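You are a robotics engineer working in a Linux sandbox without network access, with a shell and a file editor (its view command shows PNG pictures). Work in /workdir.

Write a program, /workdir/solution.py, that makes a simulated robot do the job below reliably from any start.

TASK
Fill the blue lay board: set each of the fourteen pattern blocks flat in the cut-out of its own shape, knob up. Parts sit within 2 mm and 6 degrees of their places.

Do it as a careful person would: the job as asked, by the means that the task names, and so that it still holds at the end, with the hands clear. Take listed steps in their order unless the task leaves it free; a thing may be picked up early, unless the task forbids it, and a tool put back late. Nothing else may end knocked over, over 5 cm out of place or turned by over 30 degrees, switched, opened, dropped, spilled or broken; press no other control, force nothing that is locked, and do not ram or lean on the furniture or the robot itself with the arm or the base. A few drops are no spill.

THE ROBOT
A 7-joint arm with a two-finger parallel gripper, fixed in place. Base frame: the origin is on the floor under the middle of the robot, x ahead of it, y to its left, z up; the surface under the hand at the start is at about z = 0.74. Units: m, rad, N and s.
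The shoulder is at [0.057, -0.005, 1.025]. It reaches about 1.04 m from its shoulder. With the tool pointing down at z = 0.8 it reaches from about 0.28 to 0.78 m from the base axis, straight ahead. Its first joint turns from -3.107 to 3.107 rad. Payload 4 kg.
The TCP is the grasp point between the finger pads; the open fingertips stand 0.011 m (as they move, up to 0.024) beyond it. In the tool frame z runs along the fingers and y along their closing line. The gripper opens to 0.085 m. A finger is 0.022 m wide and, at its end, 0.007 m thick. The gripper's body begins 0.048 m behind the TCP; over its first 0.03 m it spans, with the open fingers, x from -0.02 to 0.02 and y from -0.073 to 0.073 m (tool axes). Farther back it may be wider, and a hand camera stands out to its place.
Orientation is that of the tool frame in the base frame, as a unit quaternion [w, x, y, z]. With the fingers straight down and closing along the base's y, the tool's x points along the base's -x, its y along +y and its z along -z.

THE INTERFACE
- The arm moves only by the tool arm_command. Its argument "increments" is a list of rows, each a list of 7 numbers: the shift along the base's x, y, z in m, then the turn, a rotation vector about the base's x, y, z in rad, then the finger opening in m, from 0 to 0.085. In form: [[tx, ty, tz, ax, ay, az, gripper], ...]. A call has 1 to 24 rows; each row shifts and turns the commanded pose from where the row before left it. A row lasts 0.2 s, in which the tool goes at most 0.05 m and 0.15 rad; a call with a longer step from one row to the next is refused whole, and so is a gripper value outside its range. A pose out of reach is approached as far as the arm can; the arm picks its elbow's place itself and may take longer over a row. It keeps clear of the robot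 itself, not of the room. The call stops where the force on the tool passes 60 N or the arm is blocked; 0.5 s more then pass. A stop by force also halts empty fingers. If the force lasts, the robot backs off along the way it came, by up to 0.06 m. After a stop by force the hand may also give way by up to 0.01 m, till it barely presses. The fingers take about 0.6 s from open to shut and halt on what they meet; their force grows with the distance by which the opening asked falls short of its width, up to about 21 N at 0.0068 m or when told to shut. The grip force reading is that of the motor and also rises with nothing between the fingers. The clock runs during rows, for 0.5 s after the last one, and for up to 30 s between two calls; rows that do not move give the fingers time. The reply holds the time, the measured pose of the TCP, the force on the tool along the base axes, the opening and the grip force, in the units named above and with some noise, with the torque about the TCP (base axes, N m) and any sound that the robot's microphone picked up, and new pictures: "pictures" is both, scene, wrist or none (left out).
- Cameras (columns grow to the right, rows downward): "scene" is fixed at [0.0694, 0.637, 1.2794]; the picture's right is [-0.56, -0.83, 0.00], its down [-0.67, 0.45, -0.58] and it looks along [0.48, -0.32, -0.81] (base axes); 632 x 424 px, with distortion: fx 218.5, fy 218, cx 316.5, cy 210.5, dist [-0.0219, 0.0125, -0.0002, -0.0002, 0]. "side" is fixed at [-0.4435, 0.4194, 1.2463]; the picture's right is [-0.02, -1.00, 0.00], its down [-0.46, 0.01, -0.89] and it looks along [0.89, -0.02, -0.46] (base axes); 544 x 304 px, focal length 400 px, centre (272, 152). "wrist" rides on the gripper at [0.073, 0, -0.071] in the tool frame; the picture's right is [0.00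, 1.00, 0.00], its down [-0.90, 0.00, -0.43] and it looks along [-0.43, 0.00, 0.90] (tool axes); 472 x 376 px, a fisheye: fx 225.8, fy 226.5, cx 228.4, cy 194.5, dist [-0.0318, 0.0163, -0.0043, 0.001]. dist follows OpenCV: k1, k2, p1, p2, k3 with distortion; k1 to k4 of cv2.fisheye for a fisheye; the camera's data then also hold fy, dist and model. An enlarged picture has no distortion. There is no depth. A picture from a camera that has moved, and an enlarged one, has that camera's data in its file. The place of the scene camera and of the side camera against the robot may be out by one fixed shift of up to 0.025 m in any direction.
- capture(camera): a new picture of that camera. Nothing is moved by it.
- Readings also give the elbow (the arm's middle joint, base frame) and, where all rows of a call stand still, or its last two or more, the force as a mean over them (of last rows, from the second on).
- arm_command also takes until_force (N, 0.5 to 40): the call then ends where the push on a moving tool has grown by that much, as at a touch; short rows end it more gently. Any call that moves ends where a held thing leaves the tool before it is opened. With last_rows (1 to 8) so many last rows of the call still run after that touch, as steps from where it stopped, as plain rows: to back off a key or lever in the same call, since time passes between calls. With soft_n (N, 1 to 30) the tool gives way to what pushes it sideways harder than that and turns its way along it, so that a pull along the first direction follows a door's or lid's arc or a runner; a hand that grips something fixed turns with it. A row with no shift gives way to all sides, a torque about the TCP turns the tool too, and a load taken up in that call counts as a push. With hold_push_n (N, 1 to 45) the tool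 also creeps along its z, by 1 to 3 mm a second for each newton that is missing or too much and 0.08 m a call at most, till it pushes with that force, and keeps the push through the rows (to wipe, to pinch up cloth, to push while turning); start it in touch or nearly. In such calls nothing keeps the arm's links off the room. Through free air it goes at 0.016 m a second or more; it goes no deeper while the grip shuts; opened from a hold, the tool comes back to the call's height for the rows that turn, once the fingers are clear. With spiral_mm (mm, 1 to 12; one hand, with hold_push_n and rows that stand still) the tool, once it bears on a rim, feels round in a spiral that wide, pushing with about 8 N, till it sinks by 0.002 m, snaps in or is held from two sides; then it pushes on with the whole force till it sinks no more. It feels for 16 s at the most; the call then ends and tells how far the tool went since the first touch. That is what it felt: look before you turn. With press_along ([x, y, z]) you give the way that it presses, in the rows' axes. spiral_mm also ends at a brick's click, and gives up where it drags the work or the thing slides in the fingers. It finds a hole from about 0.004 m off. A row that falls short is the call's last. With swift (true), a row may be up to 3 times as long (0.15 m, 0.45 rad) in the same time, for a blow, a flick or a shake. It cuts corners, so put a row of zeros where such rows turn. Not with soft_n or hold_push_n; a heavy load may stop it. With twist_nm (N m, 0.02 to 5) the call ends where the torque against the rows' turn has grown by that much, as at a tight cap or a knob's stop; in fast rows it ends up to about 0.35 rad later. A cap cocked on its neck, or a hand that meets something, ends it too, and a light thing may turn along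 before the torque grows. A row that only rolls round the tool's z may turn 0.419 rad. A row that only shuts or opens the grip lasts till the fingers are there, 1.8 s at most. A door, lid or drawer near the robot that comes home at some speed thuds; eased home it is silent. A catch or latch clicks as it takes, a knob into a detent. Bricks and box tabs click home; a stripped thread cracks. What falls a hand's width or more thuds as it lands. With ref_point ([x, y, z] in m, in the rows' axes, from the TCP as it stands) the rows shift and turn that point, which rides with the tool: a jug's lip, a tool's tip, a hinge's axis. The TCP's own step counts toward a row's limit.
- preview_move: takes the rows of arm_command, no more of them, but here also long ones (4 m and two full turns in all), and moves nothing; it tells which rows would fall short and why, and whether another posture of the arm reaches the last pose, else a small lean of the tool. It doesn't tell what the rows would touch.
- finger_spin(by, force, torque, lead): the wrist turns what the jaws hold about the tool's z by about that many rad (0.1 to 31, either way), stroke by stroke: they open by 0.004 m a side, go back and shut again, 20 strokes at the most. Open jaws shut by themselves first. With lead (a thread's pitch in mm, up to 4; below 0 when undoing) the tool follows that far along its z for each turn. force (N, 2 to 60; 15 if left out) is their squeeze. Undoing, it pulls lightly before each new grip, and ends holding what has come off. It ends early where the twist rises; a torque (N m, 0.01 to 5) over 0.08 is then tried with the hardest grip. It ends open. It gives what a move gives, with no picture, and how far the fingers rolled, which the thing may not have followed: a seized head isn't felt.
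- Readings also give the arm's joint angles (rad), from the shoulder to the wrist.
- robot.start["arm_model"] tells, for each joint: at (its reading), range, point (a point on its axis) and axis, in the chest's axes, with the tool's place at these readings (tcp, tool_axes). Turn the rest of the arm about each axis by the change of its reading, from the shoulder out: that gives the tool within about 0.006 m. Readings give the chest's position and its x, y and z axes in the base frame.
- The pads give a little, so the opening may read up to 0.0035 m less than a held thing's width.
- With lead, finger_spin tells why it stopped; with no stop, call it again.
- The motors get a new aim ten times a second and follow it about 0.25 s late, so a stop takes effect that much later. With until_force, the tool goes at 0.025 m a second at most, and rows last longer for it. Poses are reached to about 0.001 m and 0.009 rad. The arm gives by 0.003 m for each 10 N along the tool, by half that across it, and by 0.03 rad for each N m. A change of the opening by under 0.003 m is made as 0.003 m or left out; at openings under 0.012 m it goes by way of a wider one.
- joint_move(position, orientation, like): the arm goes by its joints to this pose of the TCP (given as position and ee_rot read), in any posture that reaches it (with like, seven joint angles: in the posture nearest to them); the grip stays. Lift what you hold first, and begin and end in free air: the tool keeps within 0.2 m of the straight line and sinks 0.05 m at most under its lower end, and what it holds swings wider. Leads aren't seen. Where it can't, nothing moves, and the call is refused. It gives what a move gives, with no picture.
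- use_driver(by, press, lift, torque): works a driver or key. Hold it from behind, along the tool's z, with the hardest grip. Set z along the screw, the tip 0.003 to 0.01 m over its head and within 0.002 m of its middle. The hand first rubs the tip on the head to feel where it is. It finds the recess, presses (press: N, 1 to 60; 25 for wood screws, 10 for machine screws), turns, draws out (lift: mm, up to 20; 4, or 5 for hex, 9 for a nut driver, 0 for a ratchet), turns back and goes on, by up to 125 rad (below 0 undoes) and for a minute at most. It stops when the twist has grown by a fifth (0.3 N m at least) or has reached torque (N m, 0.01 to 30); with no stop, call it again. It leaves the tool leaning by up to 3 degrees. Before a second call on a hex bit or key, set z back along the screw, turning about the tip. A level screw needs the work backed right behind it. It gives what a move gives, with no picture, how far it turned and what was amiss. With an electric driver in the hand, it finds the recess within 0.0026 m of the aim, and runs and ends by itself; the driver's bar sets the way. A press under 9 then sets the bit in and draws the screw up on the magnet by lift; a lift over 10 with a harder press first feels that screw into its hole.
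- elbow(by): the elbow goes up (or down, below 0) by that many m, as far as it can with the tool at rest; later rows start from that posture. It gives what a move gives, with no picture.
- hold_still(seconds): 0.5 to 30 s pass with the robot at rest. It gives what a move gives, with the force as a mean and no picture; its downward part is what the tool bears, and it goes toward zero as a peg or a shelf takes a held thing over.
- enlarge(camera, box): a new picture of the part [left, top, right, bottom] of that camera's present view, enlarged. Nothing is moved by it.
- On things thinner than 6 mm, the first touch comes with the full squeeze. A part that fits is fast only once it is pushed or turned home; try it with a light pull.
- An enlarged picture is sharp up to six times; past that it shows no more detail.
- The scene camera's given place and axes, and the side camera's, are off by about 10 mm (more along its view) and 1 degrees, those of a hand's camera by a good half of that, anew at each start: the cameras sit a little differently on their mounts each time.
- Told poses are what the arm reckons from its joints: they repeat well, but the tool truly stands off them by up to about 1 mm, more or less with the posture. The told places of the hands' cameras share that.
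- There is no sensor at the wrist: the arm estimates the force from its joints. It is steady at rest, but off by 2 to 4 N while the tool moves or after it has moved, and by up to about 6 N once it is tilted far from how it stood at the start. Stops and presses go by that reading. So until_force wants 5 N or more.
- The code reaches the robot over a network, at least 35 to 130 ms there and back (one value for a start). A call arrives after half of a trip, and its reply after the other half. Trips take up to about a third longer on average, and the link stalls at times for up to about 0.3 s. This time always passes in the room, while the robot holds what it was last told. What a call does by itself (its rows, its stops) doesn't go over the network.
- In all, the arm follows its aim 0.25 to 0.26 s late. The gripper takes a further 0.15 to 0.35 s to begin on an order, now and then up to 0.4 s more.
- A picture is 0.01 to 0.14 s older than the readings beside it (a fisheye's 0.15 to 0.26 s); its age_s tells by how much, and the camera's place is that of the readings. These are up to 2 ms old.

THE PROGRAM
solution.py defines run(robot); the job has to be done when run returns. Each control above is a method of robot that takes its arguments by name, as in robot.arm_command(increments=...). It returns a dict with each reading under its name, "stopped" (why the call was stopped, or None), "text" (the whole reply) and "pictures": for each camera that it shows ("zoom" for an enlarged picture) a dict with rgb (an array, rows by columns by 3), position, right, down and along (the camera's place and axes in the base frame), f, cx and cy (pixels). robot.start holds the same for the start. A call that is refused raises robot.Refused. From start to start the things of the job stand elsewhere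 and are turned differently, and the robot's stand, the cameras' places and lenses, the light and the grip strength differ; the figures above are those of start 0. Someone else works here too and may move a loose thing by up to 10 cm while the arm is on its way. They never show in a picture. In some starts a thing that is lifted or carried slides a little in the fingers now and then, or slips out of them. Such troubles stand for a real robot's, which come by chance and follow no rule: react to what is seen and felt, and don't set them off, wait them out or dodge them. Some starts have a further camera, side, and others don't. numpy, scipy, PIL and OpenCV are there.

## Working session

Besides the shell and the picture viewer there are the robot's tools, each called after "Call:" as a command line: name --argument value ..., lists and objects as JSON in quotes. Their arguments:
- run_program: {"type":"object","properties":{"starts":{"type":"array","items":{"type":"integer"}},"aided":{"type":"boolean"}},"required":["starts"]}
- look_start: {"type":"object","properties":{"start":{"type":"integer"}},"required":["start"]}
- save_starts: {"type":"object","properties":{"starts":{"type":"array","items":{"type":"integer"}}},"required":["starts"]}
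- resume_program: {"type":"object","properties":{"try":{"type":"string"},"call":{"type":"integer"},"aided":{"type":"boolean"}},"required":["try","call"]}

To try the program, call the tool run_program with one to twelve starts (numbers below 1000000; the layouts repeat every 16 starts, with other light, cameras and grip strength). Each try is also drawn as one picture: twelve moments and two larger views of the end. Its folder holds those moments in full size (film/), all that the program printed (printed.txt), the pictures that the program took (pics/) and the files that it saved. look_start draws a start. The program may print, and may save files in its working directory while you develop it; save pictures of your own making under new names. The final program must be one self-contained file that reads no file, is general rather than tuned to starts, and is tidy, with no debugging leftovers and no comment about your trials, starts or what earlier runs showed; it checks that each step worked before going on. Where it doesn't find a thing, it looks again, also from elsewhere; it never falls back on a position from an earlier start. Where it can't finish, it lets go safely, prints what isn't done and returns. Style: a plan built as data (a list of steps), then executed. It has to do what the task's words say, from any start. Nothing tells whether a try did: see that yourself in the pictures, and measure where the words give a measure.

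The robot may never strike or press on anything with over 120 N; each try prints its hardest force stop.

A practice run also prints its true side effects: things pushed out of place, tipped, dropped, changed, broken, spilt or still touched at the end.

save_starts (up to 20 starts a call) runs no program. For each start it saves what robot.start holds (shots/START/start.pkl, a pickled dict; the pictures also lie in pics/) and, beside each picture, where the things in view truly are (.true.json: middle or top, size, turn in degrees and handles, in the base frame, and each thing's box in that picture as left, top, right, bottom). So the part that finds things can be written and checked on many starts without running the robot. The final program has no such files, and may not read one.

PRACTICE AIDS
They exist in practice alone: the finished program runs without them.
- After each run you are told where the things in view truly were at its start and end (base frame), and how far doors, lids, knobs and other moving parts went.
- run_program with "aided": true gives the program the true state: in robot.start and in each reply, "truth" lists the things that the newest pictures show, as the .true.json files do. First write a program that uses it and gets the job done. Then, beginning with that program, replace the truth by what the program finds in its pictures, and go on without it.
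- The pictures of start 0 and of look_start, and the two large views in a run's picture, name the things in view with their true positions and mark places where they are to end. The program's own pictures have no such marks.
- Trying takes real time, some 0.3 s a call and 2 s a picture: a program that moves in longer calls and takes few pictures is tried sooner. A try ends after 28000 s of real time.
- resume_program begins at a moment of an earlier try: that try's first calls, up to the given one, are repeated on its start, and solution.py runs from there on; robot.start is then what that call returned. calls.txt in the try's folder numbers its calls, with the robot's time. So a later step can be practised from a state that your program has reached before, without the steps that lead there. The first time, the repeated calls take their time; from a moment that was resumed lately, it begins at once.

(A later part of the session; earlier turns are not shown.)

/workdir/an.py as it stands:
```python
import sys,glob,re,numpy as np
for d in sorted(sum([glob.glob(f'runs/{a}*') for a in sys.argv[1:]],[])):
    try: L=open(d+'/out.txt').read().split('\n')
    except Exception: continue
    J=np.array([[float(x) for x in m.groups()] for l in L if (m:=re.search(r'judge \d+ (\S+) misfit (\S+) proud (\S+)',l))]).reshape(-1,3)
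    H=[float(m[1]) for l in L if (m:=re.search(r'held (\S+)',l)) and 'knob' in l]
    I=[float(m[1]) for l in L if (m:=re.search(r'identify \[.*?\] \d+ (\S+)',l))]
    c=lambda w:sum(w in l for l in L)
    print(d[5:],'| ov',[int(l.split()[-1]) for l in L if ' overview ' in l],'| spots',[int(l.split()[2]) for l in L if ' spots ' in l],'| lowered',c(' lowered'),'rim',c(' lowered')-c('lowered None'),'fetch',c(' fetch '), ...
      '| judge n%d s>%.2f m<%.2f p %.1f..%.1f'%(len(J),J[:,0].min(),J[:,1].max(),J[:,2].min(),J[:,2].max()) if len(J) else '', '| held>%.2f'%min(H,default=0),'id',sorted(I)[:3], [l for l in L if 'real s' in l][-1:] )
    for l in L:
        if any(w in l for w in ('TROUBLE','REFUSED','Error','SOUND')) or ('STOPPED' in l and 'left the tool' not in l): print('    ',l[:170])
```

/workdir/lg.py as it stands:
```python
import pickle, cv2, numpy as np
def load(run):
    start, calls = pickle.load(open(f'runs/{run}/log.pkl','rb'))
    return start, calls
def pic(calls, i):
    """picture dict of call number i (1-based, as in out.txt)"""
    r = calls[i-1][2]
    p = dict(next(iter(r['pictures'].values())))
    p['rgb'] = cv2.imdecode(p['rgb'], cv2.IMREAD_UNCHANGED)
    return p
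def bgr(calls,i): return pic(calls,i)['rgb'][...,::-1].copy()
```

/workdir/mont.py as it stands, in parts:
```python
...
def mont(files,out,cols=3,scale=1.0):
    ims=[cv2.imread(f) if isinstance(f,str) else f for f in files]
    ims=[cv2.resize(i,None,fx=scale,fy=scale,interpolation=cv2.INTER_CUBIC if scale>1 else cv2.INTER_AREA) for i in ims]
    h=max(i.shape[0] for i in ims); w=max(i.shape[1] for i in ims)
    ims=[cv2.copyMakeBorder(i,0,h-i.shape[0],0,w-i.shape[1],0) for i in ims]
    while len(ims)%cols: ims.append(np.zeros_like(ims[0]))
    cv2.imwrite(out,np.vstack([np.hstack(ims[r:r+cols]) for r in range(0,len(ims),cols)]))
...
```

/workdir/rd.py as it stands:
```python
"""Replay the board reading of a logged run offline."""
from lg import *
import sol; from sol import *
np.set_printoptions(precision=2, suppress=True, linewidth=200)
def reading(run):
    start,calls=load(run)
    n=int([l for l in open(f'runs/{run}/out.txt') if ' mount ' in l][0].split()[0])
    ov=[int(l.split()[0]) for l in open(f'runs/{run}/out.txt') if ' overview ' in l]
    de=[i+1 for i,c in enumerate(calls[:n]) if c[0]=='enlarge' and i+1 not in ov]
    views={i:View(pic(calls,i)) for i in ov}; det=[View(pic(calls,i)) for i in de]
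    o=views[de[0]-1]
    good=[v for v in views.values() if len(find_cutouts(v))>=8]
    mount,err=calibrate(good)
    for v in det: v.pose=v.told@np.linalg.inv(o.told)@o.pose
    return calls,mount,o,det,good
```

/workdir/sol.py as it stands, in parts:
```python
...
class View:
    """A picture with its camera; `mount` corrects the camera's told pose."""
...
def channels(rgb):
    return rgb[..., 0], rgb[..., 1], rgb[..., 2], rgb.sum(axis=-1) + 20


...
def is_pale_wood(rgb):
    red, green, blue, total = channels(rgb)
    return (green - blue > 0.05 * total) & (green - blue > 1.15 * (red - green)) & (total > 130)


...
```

Call:
run_program --starts '[0,2,3,4,5,6]' --aided true

```text
start 0: the program ran to its end; ended at 526 s after 480 calls; force stops 0; side effects: none; picture: runs/008_start0/film.png
truly, at the start (base frame, m): skirt block middle [0.584, 0.226, 0.753], turned -50.0 degrees; skirt block middle [0.096, 0.44, 0.753], turned 132.0 degrees; bodice block middle [0.346, 0.154, 0.753], turned -136.0 degrees; bodice block middle [0.268, 0.705, 0.753], turned -60.0 degrees; bodice block middle [0.41, 0.583, 0.753], turned 31.0 degrees; bodice block middle [0.639, -0.048, 0.753], turned -58.0 degrees; sleeve block middle [0.119, 0.643, 0.753], turned 92.0 degrees; sleeve block middle [0.734, 0.155, 0.753], turned -30.0 degrees; yoke block middle [0.198, 0.518, 0.753], turned 168.0 degrees; collar block middle [0.619, 0.378, 0.753], turned 32.0 degrees; facing block middle [0.149, 0.345, 0.753], turned -25.0 degrees; pocket block middle [0.538, 0.067, 0.753], turned 176.0 degrees; cuff block middle [0.493, 0.01, 0.753], turned -94.0 degrees; cuff block middle [0.244, 0.585, 0.753], turned -99.0 degrees; lay board middle [0.37, 0.373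, 0.749], turned -45.0 degrees
truly, at the end (base frame, m): skirt block middle [0.256, 0.428, 0.767], turned -45.0 degrees; skirt block middle [0.302, 0.381, 0.767], turned 135.0 degrees; bodice block middle [0.327, 0.51, 0.767], turned -45.0 degrees; bodice block middle [0.368, 0.468, 0.767], turned -45.0 degrees; bodice block middle [0.411, 0.426, 0.767], turned -45.0 degrees; bodice block middle [0.451, 0.385, 0.767], turned -45.0 degrees; sleeve block middle [0.379, 0.351, 0.767], turned -45.0 degrees; sleeve block middle [0.486, 0.321, 0.767], turned -45.0 degrees; yoke block middle [0.519, 0.354, 0.767], turned -45.0 degrees; collar block middle [0.345, 0.318, 0.767], turned -45.0 degrees; facing block middle [0.424, 0.303, 0.767], turned -46.0 degrees; pocket block middle [0.459, 0.269, 0.767], turned -45.0 degrees; cuff block middle [0.401, 0.263, 0.767], turned -45.0 degrees; cuff block middle [0.312, 0.301, 0.767], turned -45.0 degrees; lay board middle [0.37, 0.373, 0.749], turned -45.0 degrees
bring_near: a block was moved
All 14 blocks lie in their cut-outs.

start 2: the program ran to its end; ended at 626 s after 580 calls; force stops 0; side effects: none; picture: runs/008_start2/film.png
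truly, at the start (base frame, m): skirt block middle [0.499, -0.234, 0.753], turned 97.0 degrees; skirt block middle [0.412, 0.355, 0.753], turned -5.0 degrees; bodice block middle [0.364, -0.273, 0.753], turned -8.0 degrees; bodice block middle [0.642, 0.492, 0.753], turned 49.0 degrees; bodice block middle [0.68, 0.319, 0.753], turned -1.0 degrees; bodice block middle [0.551, -0.373, 0.753], turned -21.0 degrees; sleeve block middle [0.477, 0.482, 0.753], turned -115.0 degrees; sleeve block middle [0.638, -0.219, 0.753], turned -109.0 degrees; yoke block middle [0.56, 0.329, 0.753], turned 8.0 degrees; collar block middle [0.363, -0.196, 0.753], turned 5.0 degrees; facing block middle [0.695, 0.214, 0.753], turned -17.0 degrees; pocket block middle [0.664, -0.34, 0.753], turned 70.0 degrees; cuff block middle [0.711, -0.124, 0.753], turned -114.0 degrees; cuff block middle [0.332, 0.387, 0.753], turned -84.0 degrees; lay board middle [0.525, 0.052, 0.749], turned -90.0 degrees
truly, at the end (base frame, m): skirt block middle [0.484, 0.171, 0.767], turned -90.0 degrees; skirt block middle [0.483, 0.106, 0.767], turned 90.0 degrees; bodice block middle [0.591, 0.18, 0.767], turned -90.0 degrees; bodice block middle [0.591, 0.12, 0.767], turned -90.0 degrees; bodice block middle [0.592, 0.062, 0.767], turned -90.0 degrees; bodice block middle [0.592, 0.003, 0.767], turned -90.0 degrees; sleeve block middle [0.516, 0.031, 0.767], turned -90.0 degrees; sleeve block middle [0.57, -0.067, 0.767], turned -90.0 degrees; yoke block middle [0.618, -0.067, 0.767], turned -90.0 degrees; collar block middle [0.468, 0.031, 0.767], turned -90.0 degrees; facing block middle [0.514, -0.035, 0.767], turned -90.0 degrees; pocket block middle [0.516, -0.084, 0.767], turned -90.0 degrees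; cuff block middle [0.469, -0.048, 0.767], turned -90.0 degrees; cuff block middle [0.433, 0.043, 0.767], turned -90.0 degrees; lay board middle [0.525, 0.052, 0.749], turned -90.0 degrees
bring_over: a block slipped out of the fingers
while putting a block aside: a block slipped out of the fingers
bring_over: a block slipped out of the fingers
while putting a block aside: a block slipped out of the fingers
All 14 blocks lie in their cut-outs.

start 3: the program ran to its end; ended at 541 s after 474 calls; force stops 0; side effects: none; picture: runs/008_start3/film.png
truly, at the start (base frame, m): skirt block middle [0.621, -0.288, 0.753], turned 131.0 degrees; skirt block middle [0.347, 0.218, 0.753], turned 70.0 degrees; bodice block middle [0.5, -0.57, 0.753], turned 21.0 degrees; bodice block middle [0.611, 0.353, 0.753], turned -114.0 degrees; bodice block middle [0.661, -0.054, 0.753], turned -57.0 degrees; bodice block middle [0.46, -0.312, 0.753], turned 104.0 degrees; sleeve block middle [0.445, 0.326, 0.753], turned -158.0 degrees; sleeve block middle [0.424, -0.437, 0.753], turned 87.0 degrees; yoke block middle [0.452, 0.218, 0.753], turned -92.0 degrees; collar block middle [0.629, -0.415, 0.753], turned 148.0 degrees; facing block middle [0.555, 0.249, 0.753], turned -159.0 degrees; pocket block middle [0.537, -0.399, 0.753], turned 32.0 degrees; cuff block middle [0.311, -0.264, 0.753], turned -132.0 degrees; cuff block middle [0.326, 0.403, 0.753], turned -48.0 degrees; lay board middle [0.475, -0.048, 0.749], turned -90.0 degrees
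truly, at the end (base frame, m): skirt block middle [0.434, 0.071, 0.767], turned -90.0 degrees; skirt block middle [0.433, 0.006, 0.767], turned 90.0 degrees; bodice block middle [0.541, 0.08, 0.767], turned -90.0 degrees; bodice block middle [0.541, 0.02, 0.767], turned -90.0 degrees; bodice block middle [0.542, -0.039, 0.767], turned -90.0 degrees; bodice block middle [0.542, -0.097, 0.767], turned -90.0 degrees; sleeve block middle [0.466, -0.068, 0.767], turned -90.0 degrees; sleeve block middle [0.52, -0.167, 0.767], turned -90.0 degrees; yoke block middle [0.567, -0.167, 0.767], turned -90.0 degrees; collar block middle [0.419, -0.069, 0.767], turned -90.0 degrees; facing block middle [0.465, -0.135, 0.767], turned -90.0 degrees; pocket block middle [0.465, -0.183, 0.767], turned -91.0 degrees; cuff block middle [0.383, -0.058, 0.767], turned -90.0 degrees; cuff block middle [0.419, -0.148, 0.767], turned -90.0 degrees; lay board middle [0.475, -0.048, 0.749], turned -90.0 degrees
All 14 blocks lie in their cut-outs.

start 4: the program ran to its end; ended at 647 s after 600 calls; force stops 0; side effects: none; picture: runs/008_start4/film.png
truly, at the start (base frame, m): skirt block middle [0.716, 0.247, 0.753], turned 99.0 degrees; skirt block middle [0.182, 0.497, 0.753], turned 42.0 degrees; bodice block middle [0.595, 0.183, 0.753], turned 6.0 degrees; bodice block middle [0.193, 0.664, 0.753], turned 95.0 degrees; bodice block middle [0.158, 0.784, 0.753], turned 84.0 degrees; bodice block middle [0.586, 0.057, 0.753], turned -143.0 degrees; sleeve block middle [0.028, 0.565, 0.753], turned 54.0 degrees; sleeve block middle [0.692, 0.079, 0.753], turned 99.0 degrees; yoke block middle [0.079, 0.474, 0.753], turned 104.0 degrees; collar block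 middle [0.34, 0.218, 0.753], turned 51.0 degrees; facing block middle [0.294, 0.566, 0.753], turned -16.0 degrees; pocket block middle [0.807, 0.093, 0.753], turned 5.0 degrees; cuff block middle [0.652, -0.045, 0.753], turned -76.0 degrees; cuff block middle [0.075, 0.652, 0.753], turned 127.0 degrees
truly, at the end (base frame, m): skirt block middle [0.328, 0.428, 0.767], turned -45.0 degrees; skirt block middle [0.373, 0.381, 0.767], turned 135.0 degrees; bodice block middle [0.397, 0.51, 0.767], turned -45.0 degrees; bodice block middle [0.439, 0.467, 0.767], turned -45.0 degrees; bodice block middle [0.482, 0.426, 0.767], turned -46.0 degrees; bodice block middle [0.522, 0.385, 0.767], turned -45.0 degrees; sleeve block middle [0.557, 0.32, 0.767], turned -45.0 degrees; sleeve block middle [0.449, 0.351, 0.767], turned -45.0 degrees; yoke block middle [0.59, 0.354, 0.767], turned -45.0 degrees; collar block middle [0.415, 0.318, 0.767], turned -46.0 degrees; facing block middle [0.495, 0.303, 0.767], turned -45.0 degrees; pocket block middle [0.53, 0.27, 0.767], turned -45.0 degrees; cuff block middle [0.471, 0.263, 0.767], turned -45.0 degrees; cuff block middle [0.383, 0.301, 0.767], turned -45.0 degrees; lay board middle [0.441, 0.373, 0.749], turned -45.0 degrees
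bring_over: a block slipped out of the fingers
while putting a block aside: a block slipped out of the fingers
bring_over: a block slipped out of the fingers
while putting a block aside: a block slipped out of the fingers
inspect: the board is not where it was
All 14 blocks lie in their cut-outs.

start 5: the program ran to its end; ended at 919 s after 683 calls; force stops 0; side effects: none; picture: runs/008_start5/film.png
truly, at the start (base frame, m): skirt block middle [0.708, -0.262, 0.753], turned 131.0 degrees; skirt block middle [0.468, 0.229, 0.753], turned -96.0 degrees; bodice block middle [0.421, -0.473, 0.753], turned 110.0 degrees; bodice block middle [0.694, 0.318, 0.753], turned -8.0 degrees; bodice block middle [0.45, 0.355, 0.753], turned 147.0 degrees; bodice block middle [0.434, -0.252, 0.753], turned -145.0 degrees; sleeve block middle [0.421, 0.521, 0.753], turned -157.0 degrees; sleeve block middle [0.61, -0.463, 0.753], turned 8.0 degrees; yoke block middle [0.569, 0.463, 0.753], turned -92.0 degrees; collar block middle [0.401, -0.095, 0.753], turned 113.0 degrees; facing block middle [0.563, 0.351, 0.753], turned 5.0 degrees; pocket block middle [0.56, -0.226, 0.753], turned 22.0 degrees; cuff block middle [0.511, -0.365, 0.753], turned -165.0 degrees; cuff block middle [0.723, 0.454, 0.753], turned 2.0 degrees; lay board middle [0.575, 0.002, 0.749], turned -90.0 degrees
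truly, at the end (base frame, m): skirt block middle [0.535, 0.121, 0.767], turned -90.0 degrees; skirt block middle [0.534, 0.056, 0.767], turned 90.0 degrees; bodice block middle [0.641, 0.13, 0.767], turned -90.0 degrees; bodice block middle [0.641, 0.07, 0.767], turned -90.0 degrees; bodice block middle [0.45, 0.355, 0.753], turned 147.0 degrees; bodice block middle [0.642, -0.046, 0.767], turned -90.0 degrees; sleeve block middle [0.421, 0.521, 0.753], turned -157.0 degrees; sleeve block middle [0.62, -0.117, 0.767], turned -90.0 degrees; yoke block middle [0.667, -0.117, 0.767], turned -90.0 degrees; collar block middle [0.518, -0.018, 0.767], turned -90.0 degrees; facing block middle [0.564, -0.085, 0.767], turned -89.0 degrees; pocket block middle [0.566, -0.134, 0.767], turned -90.0 degrees; cuff block middle [0.519, -0.097, 0.767], turned -90.0 degrees; cuff block middle [0.483, -0.008, 0.767], turned -89.0 degrees; lay board middle [0.575, 0.002, 0.749], turned -90.0 degrees
bring_over: a block slipped out of the fingers
while putting a block aside: a block slipped out of the fingers
identify: no block where one was expected
identify: no block where one was expected
identify: no block where one was expected
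identify: no block where one was expected
identify: no block where one was expected
identify: no block where one was expected
identify: no block where one was expected
identify: no block where one was expected
identify: no block where one was expected
identify: no block where one was expected
identify: no block where one was expected
identify: no block where one was expected
identify: no block where one was expected
identify: no block where one was expected
identify: no block where one was expected
identify: no block where one was expected
identify: no block where one was expected
identify: no block where one was expected
identify: no block where one was expected
identify: no block where one was expected
identify: no block where one was expected
identify: no block where one was expected
identify: no block where one was expected
identify: no block where one was expected
identify: no block where one was expected
Not done: no block lies flat in the cut-outs at [[0.562, -0.02], [0.639, 0.013]].

start 6: the program ran to its end; ended at 582 s after 486 calls; force stops 0; side effects: none; picture: runs/008_start6/film.png
truly, at the start (base frame, m): skirt block middle [0.65, 0.245, 0.753], turned 100.0 degrees; skirt block middle [0.178, 0.309, 0.753], turned -121.0 degrees; bodice block middle [0.515, 0.021, 0.753], turned 84.0 degrees; bodice block middle [0.246, 0.672, 0.753], turned 130.0 degrees; bodice block middle [0.361, 0.636, 0.753], turned 27.0 degrees; bodice block middle [0.427, 0.09, 0.753], turned -1.0 degrees; sleeve block middle [0.139, 0.79, 0.753], turned 9.0 degrees; sleeve block middle [0.682, 0.042, 0.753], turned 19.0 degrees; yoke block middle [0.444, 0.545, 0.753], turned -142.0 degrees; collar block middle [0.535, 0.454, 0.753], turned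 115.0 degrees; facing block middle [0.094, 0.597, 0.753], turned -17.0 degrees; pocket block middle [0.736, 0.176, 0.753], turned -16.0 degrees; cuff block middle [0.515, 0.177, 0.753], turned -109.0 degrees; cuff block middle [0.091, 0.693, 0.753], turned 145.0 degrees; lay board middle [0.37, 0.373, 0.749], turned -45.0 degrees
truly, at the end (base frame, m): skirt block middle [0.257, 0.427, 0.767], turned -45.0 degrees; skirt block middle [0.302, 0.382, 0.767], turned 135.0 degrees; bodice block middle [0.326, 0.51, 0.767], turned -45.0 degrees; bodice block middle [0.368, 0.468, 0.767], turned -45.0 degrees; bodice block middle [0.41, 0.426, 0.767], turned -45.0 degrees; bodice block middle [0.451, 0.385, 0.767], turned -45.0 degrees; sleeve block middle [0.378, 0.351, 0.767], turned -45.0 degrees; sleeve block middle [0.486, 0.32, 0.767], turned -45.0 degrees; yoke block middle [0.519, 0.354, 0.767], turned -45.0 degrees; collar block middle [0.345, 0.318, 0.767], turned -45.0 degrees; facing block middle [0.424, 0.304, 0.767], turned -45.0 degrees; pocket block middle [0.459, 0.27, 0.767], turned -45.0 degrees; cuff block middle [0.312, 0.3, 0.767], turned -45.0 degrees; cuff block middle [0.401, 0.263, 0.767], turned -45.0 degrees; lay board middle [0.37, 0.373, 0.749], turned -45.0 degrees
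All 14 blocks lie in their cut-outs.
```

```bash
cd /workdir && python3 an.py 008 | grep -v "no block where" | cut -c1-260; grep "spots\|identify" runs/008_start5/out.txt | grep -v TROUBLE | cut -c1-330 | head -40
```

```text
008_start0 | ov [14, 14, 14, 14, 14] | spots [14, 3] | lowered 14 rim 0 fetch 4 weak 0 hid 0 | judge n28 s>0.97 m<0.78 p -0.7..0.2 | held>0.97 id [0.91, 0.91, 0.92] ['480 real s 472 cpu 39']
     348 TROUBLE bring_near a block was moved
008_start2 | ov [14, 14, 14, 14, 14] | spots [14, 14, 6] | lowered 14 rim 0 fetch 5 weak 1 hid 0 | judge n28 s>0.98 m<0.88 p -1.0..0.5 | held>0.86 id [0.93, 0.94, 0.96] ['580 real s 553 cpu 45']
      69 TROUBLE bring_over a block slipped out of the fingers
     316 TROUBLE bring_over a block slipped out of the fingers
008_start3 | ov [14, 14, 14, 14, 14] | spots [14] | lowered 14 rim 0 fetch 4 weak 0 hid 0 | judge n28 s>0.84 m<0.96 p -0.9..0.6 | held>0.97 id [0.91, 0.92, 0.96] ['474 real s 482 cpu 38']
008_start4 | ov [14, 14, 14, 14, 14] | spots [14, 13, 4, 1] | lowered 15 rim 0 fetch 3 weak 2 hid 0 | judge n30 s>0.98 m<1.31 p -1.3..0.6 | held>0.62 id [0.92, 0.95, 0.96] ['600 real s 577 cpu 46']
      91 TROUBLE bring_over a block slipped out of the fingers
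     355 TROUBLE bring_over a block slipped out of the fingers
     518 TROUBLE inspect the board is not where it was
008_start5 | ov [14, 14, 14, 14, 14] | spots [13, 13, 0, 0, 12, 12] | lowered 13 rim 1 fetch 3 weak 0 hid 0 | judge n24 s>0.95 m<1.28 p -1.6..0.5 | held>0.96 id [0.22, 0.25, 0.3] ['683 real s 977 cpu 328']
      69 TROUBLE bring_over a block slipped out of the fingers
008_start6 | ov [14, 13, 14, 14, 14] | spots [14] | lowered 15 rim 0 fetch 4 weak 1 hid 0 | judge n28 s>0.94 m<0.84 p -0.9..0.7 | held>0.80 id [0.91, 0.95, 0.96] ['486 real s 518 cpu 40']
 55 spots 13 [[0.567, 0.46], [0.558, -0.224], [0.514, -0.368], [0.564, 0.353], [0.443, 0.227], [0.689, 0.301], [0.688, -0.289], [0.463, 0.358], [0.432, -0.251], [0.43, -0.472], [0.402, -0.098], [0.609, -0.466], [0.715, 0.453]]
 59 identify [0.5673, 0.4601] 11 0.99 [0.5665, 0.4625, 0.7465] 0.0
 95 spots 13 [[0.643, 0.01], [0.657, -0.07], [0.559, -0.224], [0.513, -0.366], [0.563, 0.353], [0.688, 0.3], [0.687, -0.29], [0.432, -0.251], [0.427, -0.473], [0.402, -0.099], [0.444, 0.237], [0.608, -0.466], [0.718, 0.453]]
 99 identify [0.6428, 0.0104] 11 1.0 [0.6386, 0.0103, 0.7645] 1.3
128 identify [0.6565, -0.0702] 1 0.52 [0.6629, -0.1016, 0.7816] 9.9
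132 identify [0.5585, -0.2237] 4 1.0 [0.5582, -0.2247, 0.7458] 0.0
156 identify [0.5127, -0.3658] 1 0.93 [0.513, -0.3645, 0.7462] 0.0
180 identify [0.5635, 0.353] 5 0.88 [0.563, 0.3484, 0.7456] 0.0
202 identify [0.6882, 0.2997] 12 1.0 [0.6956, 0.3123, 0.7461] 0.0
224 identify [0.687, -0.2896] 6 1.0 [0.7118, -0.2593, 0.747] 0.0
242 identify [0.5462, -0.3291] 6 1.0 [0.546, -0.33, 0.7472] 0.0
265 identify [0.4322, -0.2513] 9 1.0 [0.4303, -0.2514, 0.7467] 0.0
289 identify [0.427, -0.4725] 13 1.0 [0.4261, -0.4742, 0.7469] 0.0
312 identify [0.4023, -0.099] 2 0.9 [0.4007, -0.0948, 0.7456] 0.0
335 identify [0.4435, 0.2367] 3 1.0 [0.4635, 0.2275, 0.7462] 0.2
359 identify [0.6083, -0.4655] 7 1.0 [0.6095, -0.4671, 0.7467] 0.0
376 identify [0.546, -0.3888] 8 1.0 [0.5466, -0.3897, 0.7468] 0.0
398 identify [0.7183, 0.4527] 0 0.87 [0.7228, 0.4535, 0.7469] 0.0
415 identify [0.5757, 0.3326] 0 1.0 [0.5765, 0.3336, 0.7462] 0.0
457 spots 0 []
485 spots 0 []
517 spots 12 [[0.482, -0.007], [0.518, -0.098], [0.517, -0.02], [0.538, 0.056], [0.567, -0.136], [0.563, -0.086], [0.529, 0.121], [0.617, -0.119], [0.639, -0.051], [0.665, -0.119], [0.636, 0.067], [0.636, 0.133]]
521 identify [0.4819, -0.007] 7 0.5 [0.4899, -0.0118, 0.7665] 38.9
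525 identify [0.5183, -0.0978] 7 0.51 [0.5101, -0.0979, 0.7486] 41.4
529 identify [0.5174, -0.02] 7 0.3 [0.4827, -0.0061, 0.7427] 31.3
533 identify [0.5376, 0.0556] 10 0.6 [0.5418, 0.0579, 0.7765] 30.8
537 identify [0.5667, -0.1362] 7 0.44 [0.5642, -0.1296, 0.7434] 41.6
541 identify [0.5627, -0.0859] 7 0.36 [0.5634, -0.084, 0.7533] 47.0
545 identify [0.5291, 0.1211] 10 0.61 [0.5452, 0.1201, 0.7822] 26.1
549 identify [0.6166, -0.119] 7 0.25 [0.6172, -0.1236, 0.7441] 33.6
553 identify [0.6392, -0.051] 7 0.5 [0.6656, -0.0585, 0.7396] 42.2
557 identify [0.6654, -0.1191] 7 0.55 [0.6696, -0.1209, 0.7637] 42.2
561 identify [0.6362, 0.0674] 7 0.51 [0.6294, 0.0688, 0.7832] 43.8
565 identify [0.6361, 0.1328] 10 0.64 [0.6378, 0.1328, 0.7662] 34.7
601 spots 12 [[0.482, -0.007], [0.518, -0.098], [0.517, -0.02], [0.538, 0.056], [0.567, -0.136], [0.563, -0.086], [0.529, 0.121], [0.617, -0.119], [0.639, -0.051], [0.665, -0.119], [0.636, 0.067], [0.636, 0.133]]
605 identify [0.4819, -0.007] 7 0.5 [0.49, -0.0115, 0.7665] 38.9
609 identify [0.5183, -0.0978] 7 0.51 [0.5102, -0.0983, 0.7485] 41.7
613 identify [0.5174, -0.02] 7 0.31 [0.4824, -0.0058, 0.7423] 31.6
617 identify [0.5376, 0.0556] 10 0.59 [0.5408, 0.0585, 0.7821] 33.9
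621 identify [0.5667, -0.1362] 7 0.45 [0.564, -0.1287, 0.7437] 41.5
```

```bash
cd /workdir && grep -n -B12 -A4 "not where it was" runs/008_start4/out.txt | cut -c1-150
```

```text
205-499   held 0.98 [-1.92 -1.16 37.92] [-0.12  0.64 -3.39] misfit 4.41 knob [-1.74 -0.46 26.18] tilt 0.5
206-501   board 214 230 [0.14 0.34 0.93] [-0.69  0.86  0.14]
207-501   held 0.96 [ 0.28 -0.36  5.36] [ 0.06  0.15 -0.35] misfit 0.72 knob [-1.18 -0.5  26.1 ] tilt 0.4
208-502 lowered None
209-503   board 180 194 [0.18 0.19 0.87] [-1.32  1.11  0.06]
210-503   held 0.98 [ 0.24 -0.07  0.04] [-0.04 -0.39 -0.26] misfit 0.45 knob [-1.39 -0.1  26.1 ] tilt 0.4
211-506   board 257 259 [0.1  0.29 0.74] [-2.26  0.4   0.8 ]
212-506 judge 8 0.99 misfit 0.66 proud -0.27
213-510 follow [-0.  0.] 0.0007500350475310724
214-514   board 213 213 [1.01 0.22 0.43] [-0.63 -0.52  0.27]
215-514 judge 0 1.0 misfit 0.54 proud 0.03
216-518   board 0 352 [0. 0. 0.] [0. 0. 0.]
217:518 TROUBLE inspect the board is not where it was
218-522 follow [-0.  0.] 0.0007500648498535156
219-546 spots 1 [[0.375, 0.382]]
220-550 identify [0.3749, 0.382] 1 1.0 [0.376, 0.3849, 0.7603] 1.1
221-554 pre-grasp 1.0 [-0.07  0.2  -0.08]
```

```bash
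cd /workdir && python3 - <<'EOF'
from lg import *; from mont import mont
s,c=load('008_start5')
ids=[i+1 for i,x in enumerate(c) if x[0]=='capture' and 20<i<96]; print(ids)
s4,c4=load('008_start4')
ims=[bgr(c,i) for i in ids[:3]]+[bgr(c4,518),bgr(c4,514),bgr(c,128)]
mont(ims,'v/a.png',3)
EOF
```

```text
[39, 43, 47, 51, 55, 75, 79, 83, 87, 91, 95]
```

View /workdir/v/a.png

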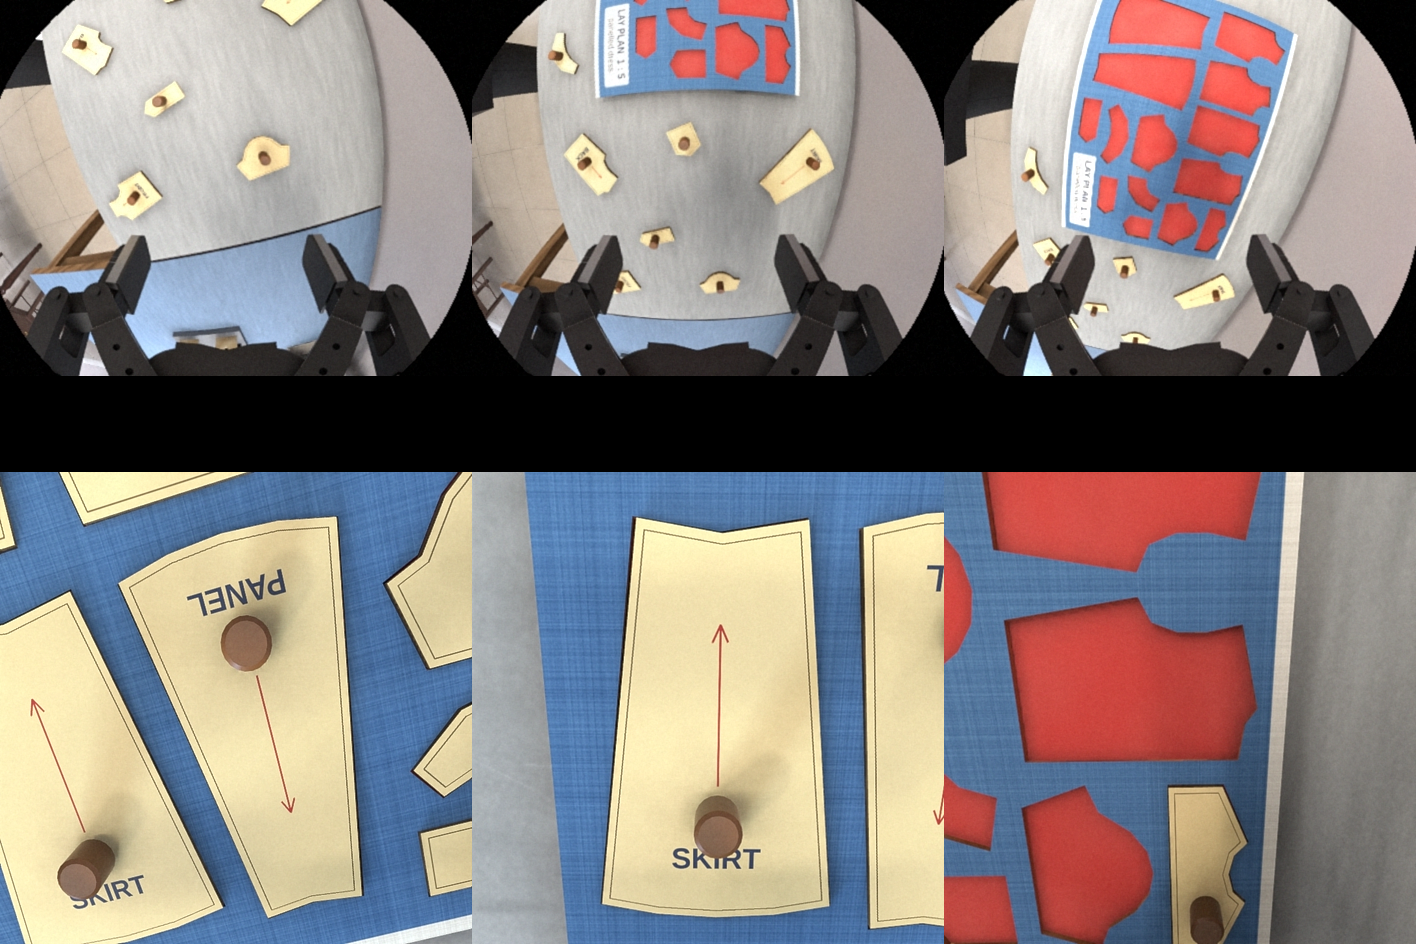

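```bash
cd /workdir && python3 - <<'EOF'
from rd import *; from mont import mont
s,c=load('008_start5'); s4,c4=load('008_start4')
for i in (514,518): print(4,i,View(pic(c4,i)).tint)
ims=[]
for i in (39,43,47,51,55,95,453,457):
    if c[i-1][0]!='capture': continue
    v=View(pic(c,i)); print(5,i,v.tint)
    if i in (51,55,457):
        im=bgr(c,i); m=is_pale_wood(v.rgb/v.tint); ims.append((im,np.where(m[...,None],(0,255,0),im//2).astype(np.uint8)))
mont([a for a,b in ims]+[b for a,b in ims],'v/a.png',3)
EOF
```

```text
4 514 [0.98 1.01 1.02]
4 518 [1.06 1.03 0.92]
5 39 [1.02 1.   0.98]
5 43 [1.03 1.   0.97]
5 47 [1.05 1.   0.96]
5 51 [1.03 1.   0.97]
5 55 [1.03 1.   0.97]
5 95 [1.03 1.   0.97]
5 453 [1.03 1.   0.97]
5 457 [1.03 1.   0.97]
```

View /workdir/v/a.png

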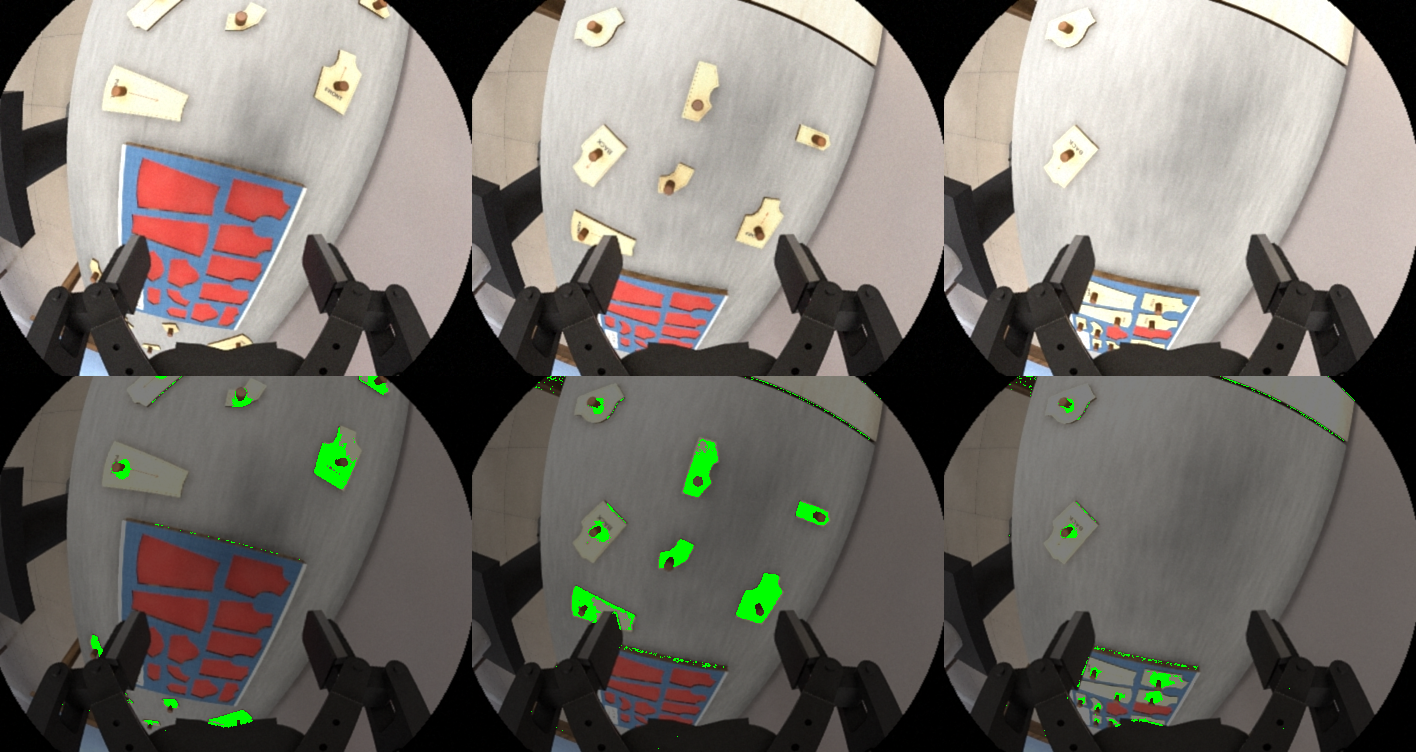

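```bash
cd /workdir && cat > t15.py <<'EOF'
from rd import *
import re,glob,os
for d in sorted(glob.glob('runs/00[78]*')):
    run=os.path.basename(d)
    if run=='007_start7': continue
    s,c=load(run); L=open(d+'/out.txt').read().split('\n')
    ov=[View(pic(c,int(l.split()[0]))).tint for l in L if ' overview ' in l]
    idn=[View(pic(c,int(l.split()[0]))) for l in L if re.search(r'identify \[',l)][:14]
    T=np.array([v.tint for v in idn]); t=np.median(T,0)
    st=View(s['pictures']['wrist']).tint
    W=[]
    for v in idn+[View(pic(c,int(l.split()[0]))) for l in L if ' judge ' in l][::2]:
        x=v.rgb[::3,::3].reshape(-1,3)/t; r,g,b,tot=channels(x); m=(g-b>0.025*tot)&(g-b>1.0*(r-g))&(tot>130)
        W.append((np.median(((g-b)/tot)[m]),np.percentile(((g-b)/tot)[m],5),np.median(((r-g)/tot)[m]),np.median(x[m].max(1))))
    W=np.array(W)
    print(run[4:].ljust(8),'start',st,'ov',np.median(ov,0),np.ptp(ov,axis=0),'id',t,np.ptp(T,axis=0),'wood g-b %.3f..%.3f p5 %.3f r-g %.3f..%.3f max %d..%d'%(W[:,0].min(),W[:,0].max(),W[:,1].min(),W[:,2].min(),W[:,2].max(),W[:,3].min(),W[:,3].max()))
EOF
python3 t15.py
```

```text
start11  start [1.04 0.98 0.98] ov [1.04 0.99 0.98] [0. 0. 0.] id [1.03 0.99 0.98] [0.01 0.   0.  ] wood g-b 0.040..0.092 p5 0.026 r-g 0.028..0.048 max 144..230
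numpy/_core/fromnumeric.py:3860: RuntimeWarning: Mean of empty slice.
  return _methods._mean(a, axis=axis, dtype=dtype,
numpy/_core/_methods.py:144: RuntimeWarning: invalid value encountered in divide
  ret = ret.dtype.type(ret / rcount)
Traceback (most recent call last):
  File "/workdir/t15.py", line 14, in <module>
    W.append((np.median(((g-b)/tot)[m]),np.percentile(((g-b)/tot)[m],5),np.median(((r-g)/tot)[m]),np.median(x[m].max(1))))
                                        ~~~~~~~~~~~~~^^^^^^^^^^^^^^^^^^
IndexError: index -1 is out of bounds for axis 0 with size 0
```

```bash
cd /workdir && sed -i 's/^        W.append/        if m.sum()>300: W.append/' t15.py && python3 t15.py 2>&1 | tail -9
```

```text
start11  start [1.04 0.98 0.98] ov [1.04 0.99 0.98] [0. 0. 0.] id [1.03 0.99 0.98] [0.01 0.   0.  ] wood g-b 0.040..0.092 p5 0.026 r-g 0.028..0.048 max 144..230
start9   start [1.06 0.99 0.95] ov [1.04 0.99 0.97] [0. 0. 0.] id [1.04 0.99 0.97] [0. 0. 0.] wood g-b 0.031..0.093 p5 0.027 r-g 0.017..0.052 max 123..228
start0   start [0.98 1.   1.01] ov [0.99 1.01 1.  ] [0. 0. 0.] id [0.98 1.01 1.01] [0.02 0.01 0.02] wood g-b 0.045..0.088 p5 0.025 r-g 0.020..0.047 max 152..227
start2   start [1.08 1.01 0.91] ov [1.08 1.01 0.9 ] [0.01 0.   0.01] id [1.08 1.01 0.91] [0.02 0.   0.03] wood g-b 0.032..0.091 p5 0.026 r-g 0.022..0.044 max 127..222
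start3   start [1.07 1.   0.93] ov [1.06 1.   0.94] [0. 0. 0.] id [1.06 1.   0.94] [0.01 0.   0.01] wood g-b 0.040..0.093 p5 0.029 r-g 0.020..0.049 max 166..240
start4   start [0.98 1.   1.02] ov [0.97 1.   1.03] [0.   0.   0.01] id [0.97 1.01 1.03] [0.04 0.01 0.05] wood g-b 0.071..0.087 p5 0.025 r-g 0.034..0.044 max 178..260
start5   start [1.03 1.   0.97] ov [1.02 1.   0.97] [0. 0. 0.] id [1.02 1.   0.97] [0.02 0.   0.03] wood g-b 0.078..0.091 p5 0.026 r-g 0.037..0.047 max 155..235
start6   start [1.07 1.   0.93] ov [1.07 1.   0.92] [0. 0. 0.] id [1.07 1.   0.93] [0.01 0.   0.01] wood g-b 0.029..0.095 p5 0.026 r-g 0.015..0.051 max 95..170
```

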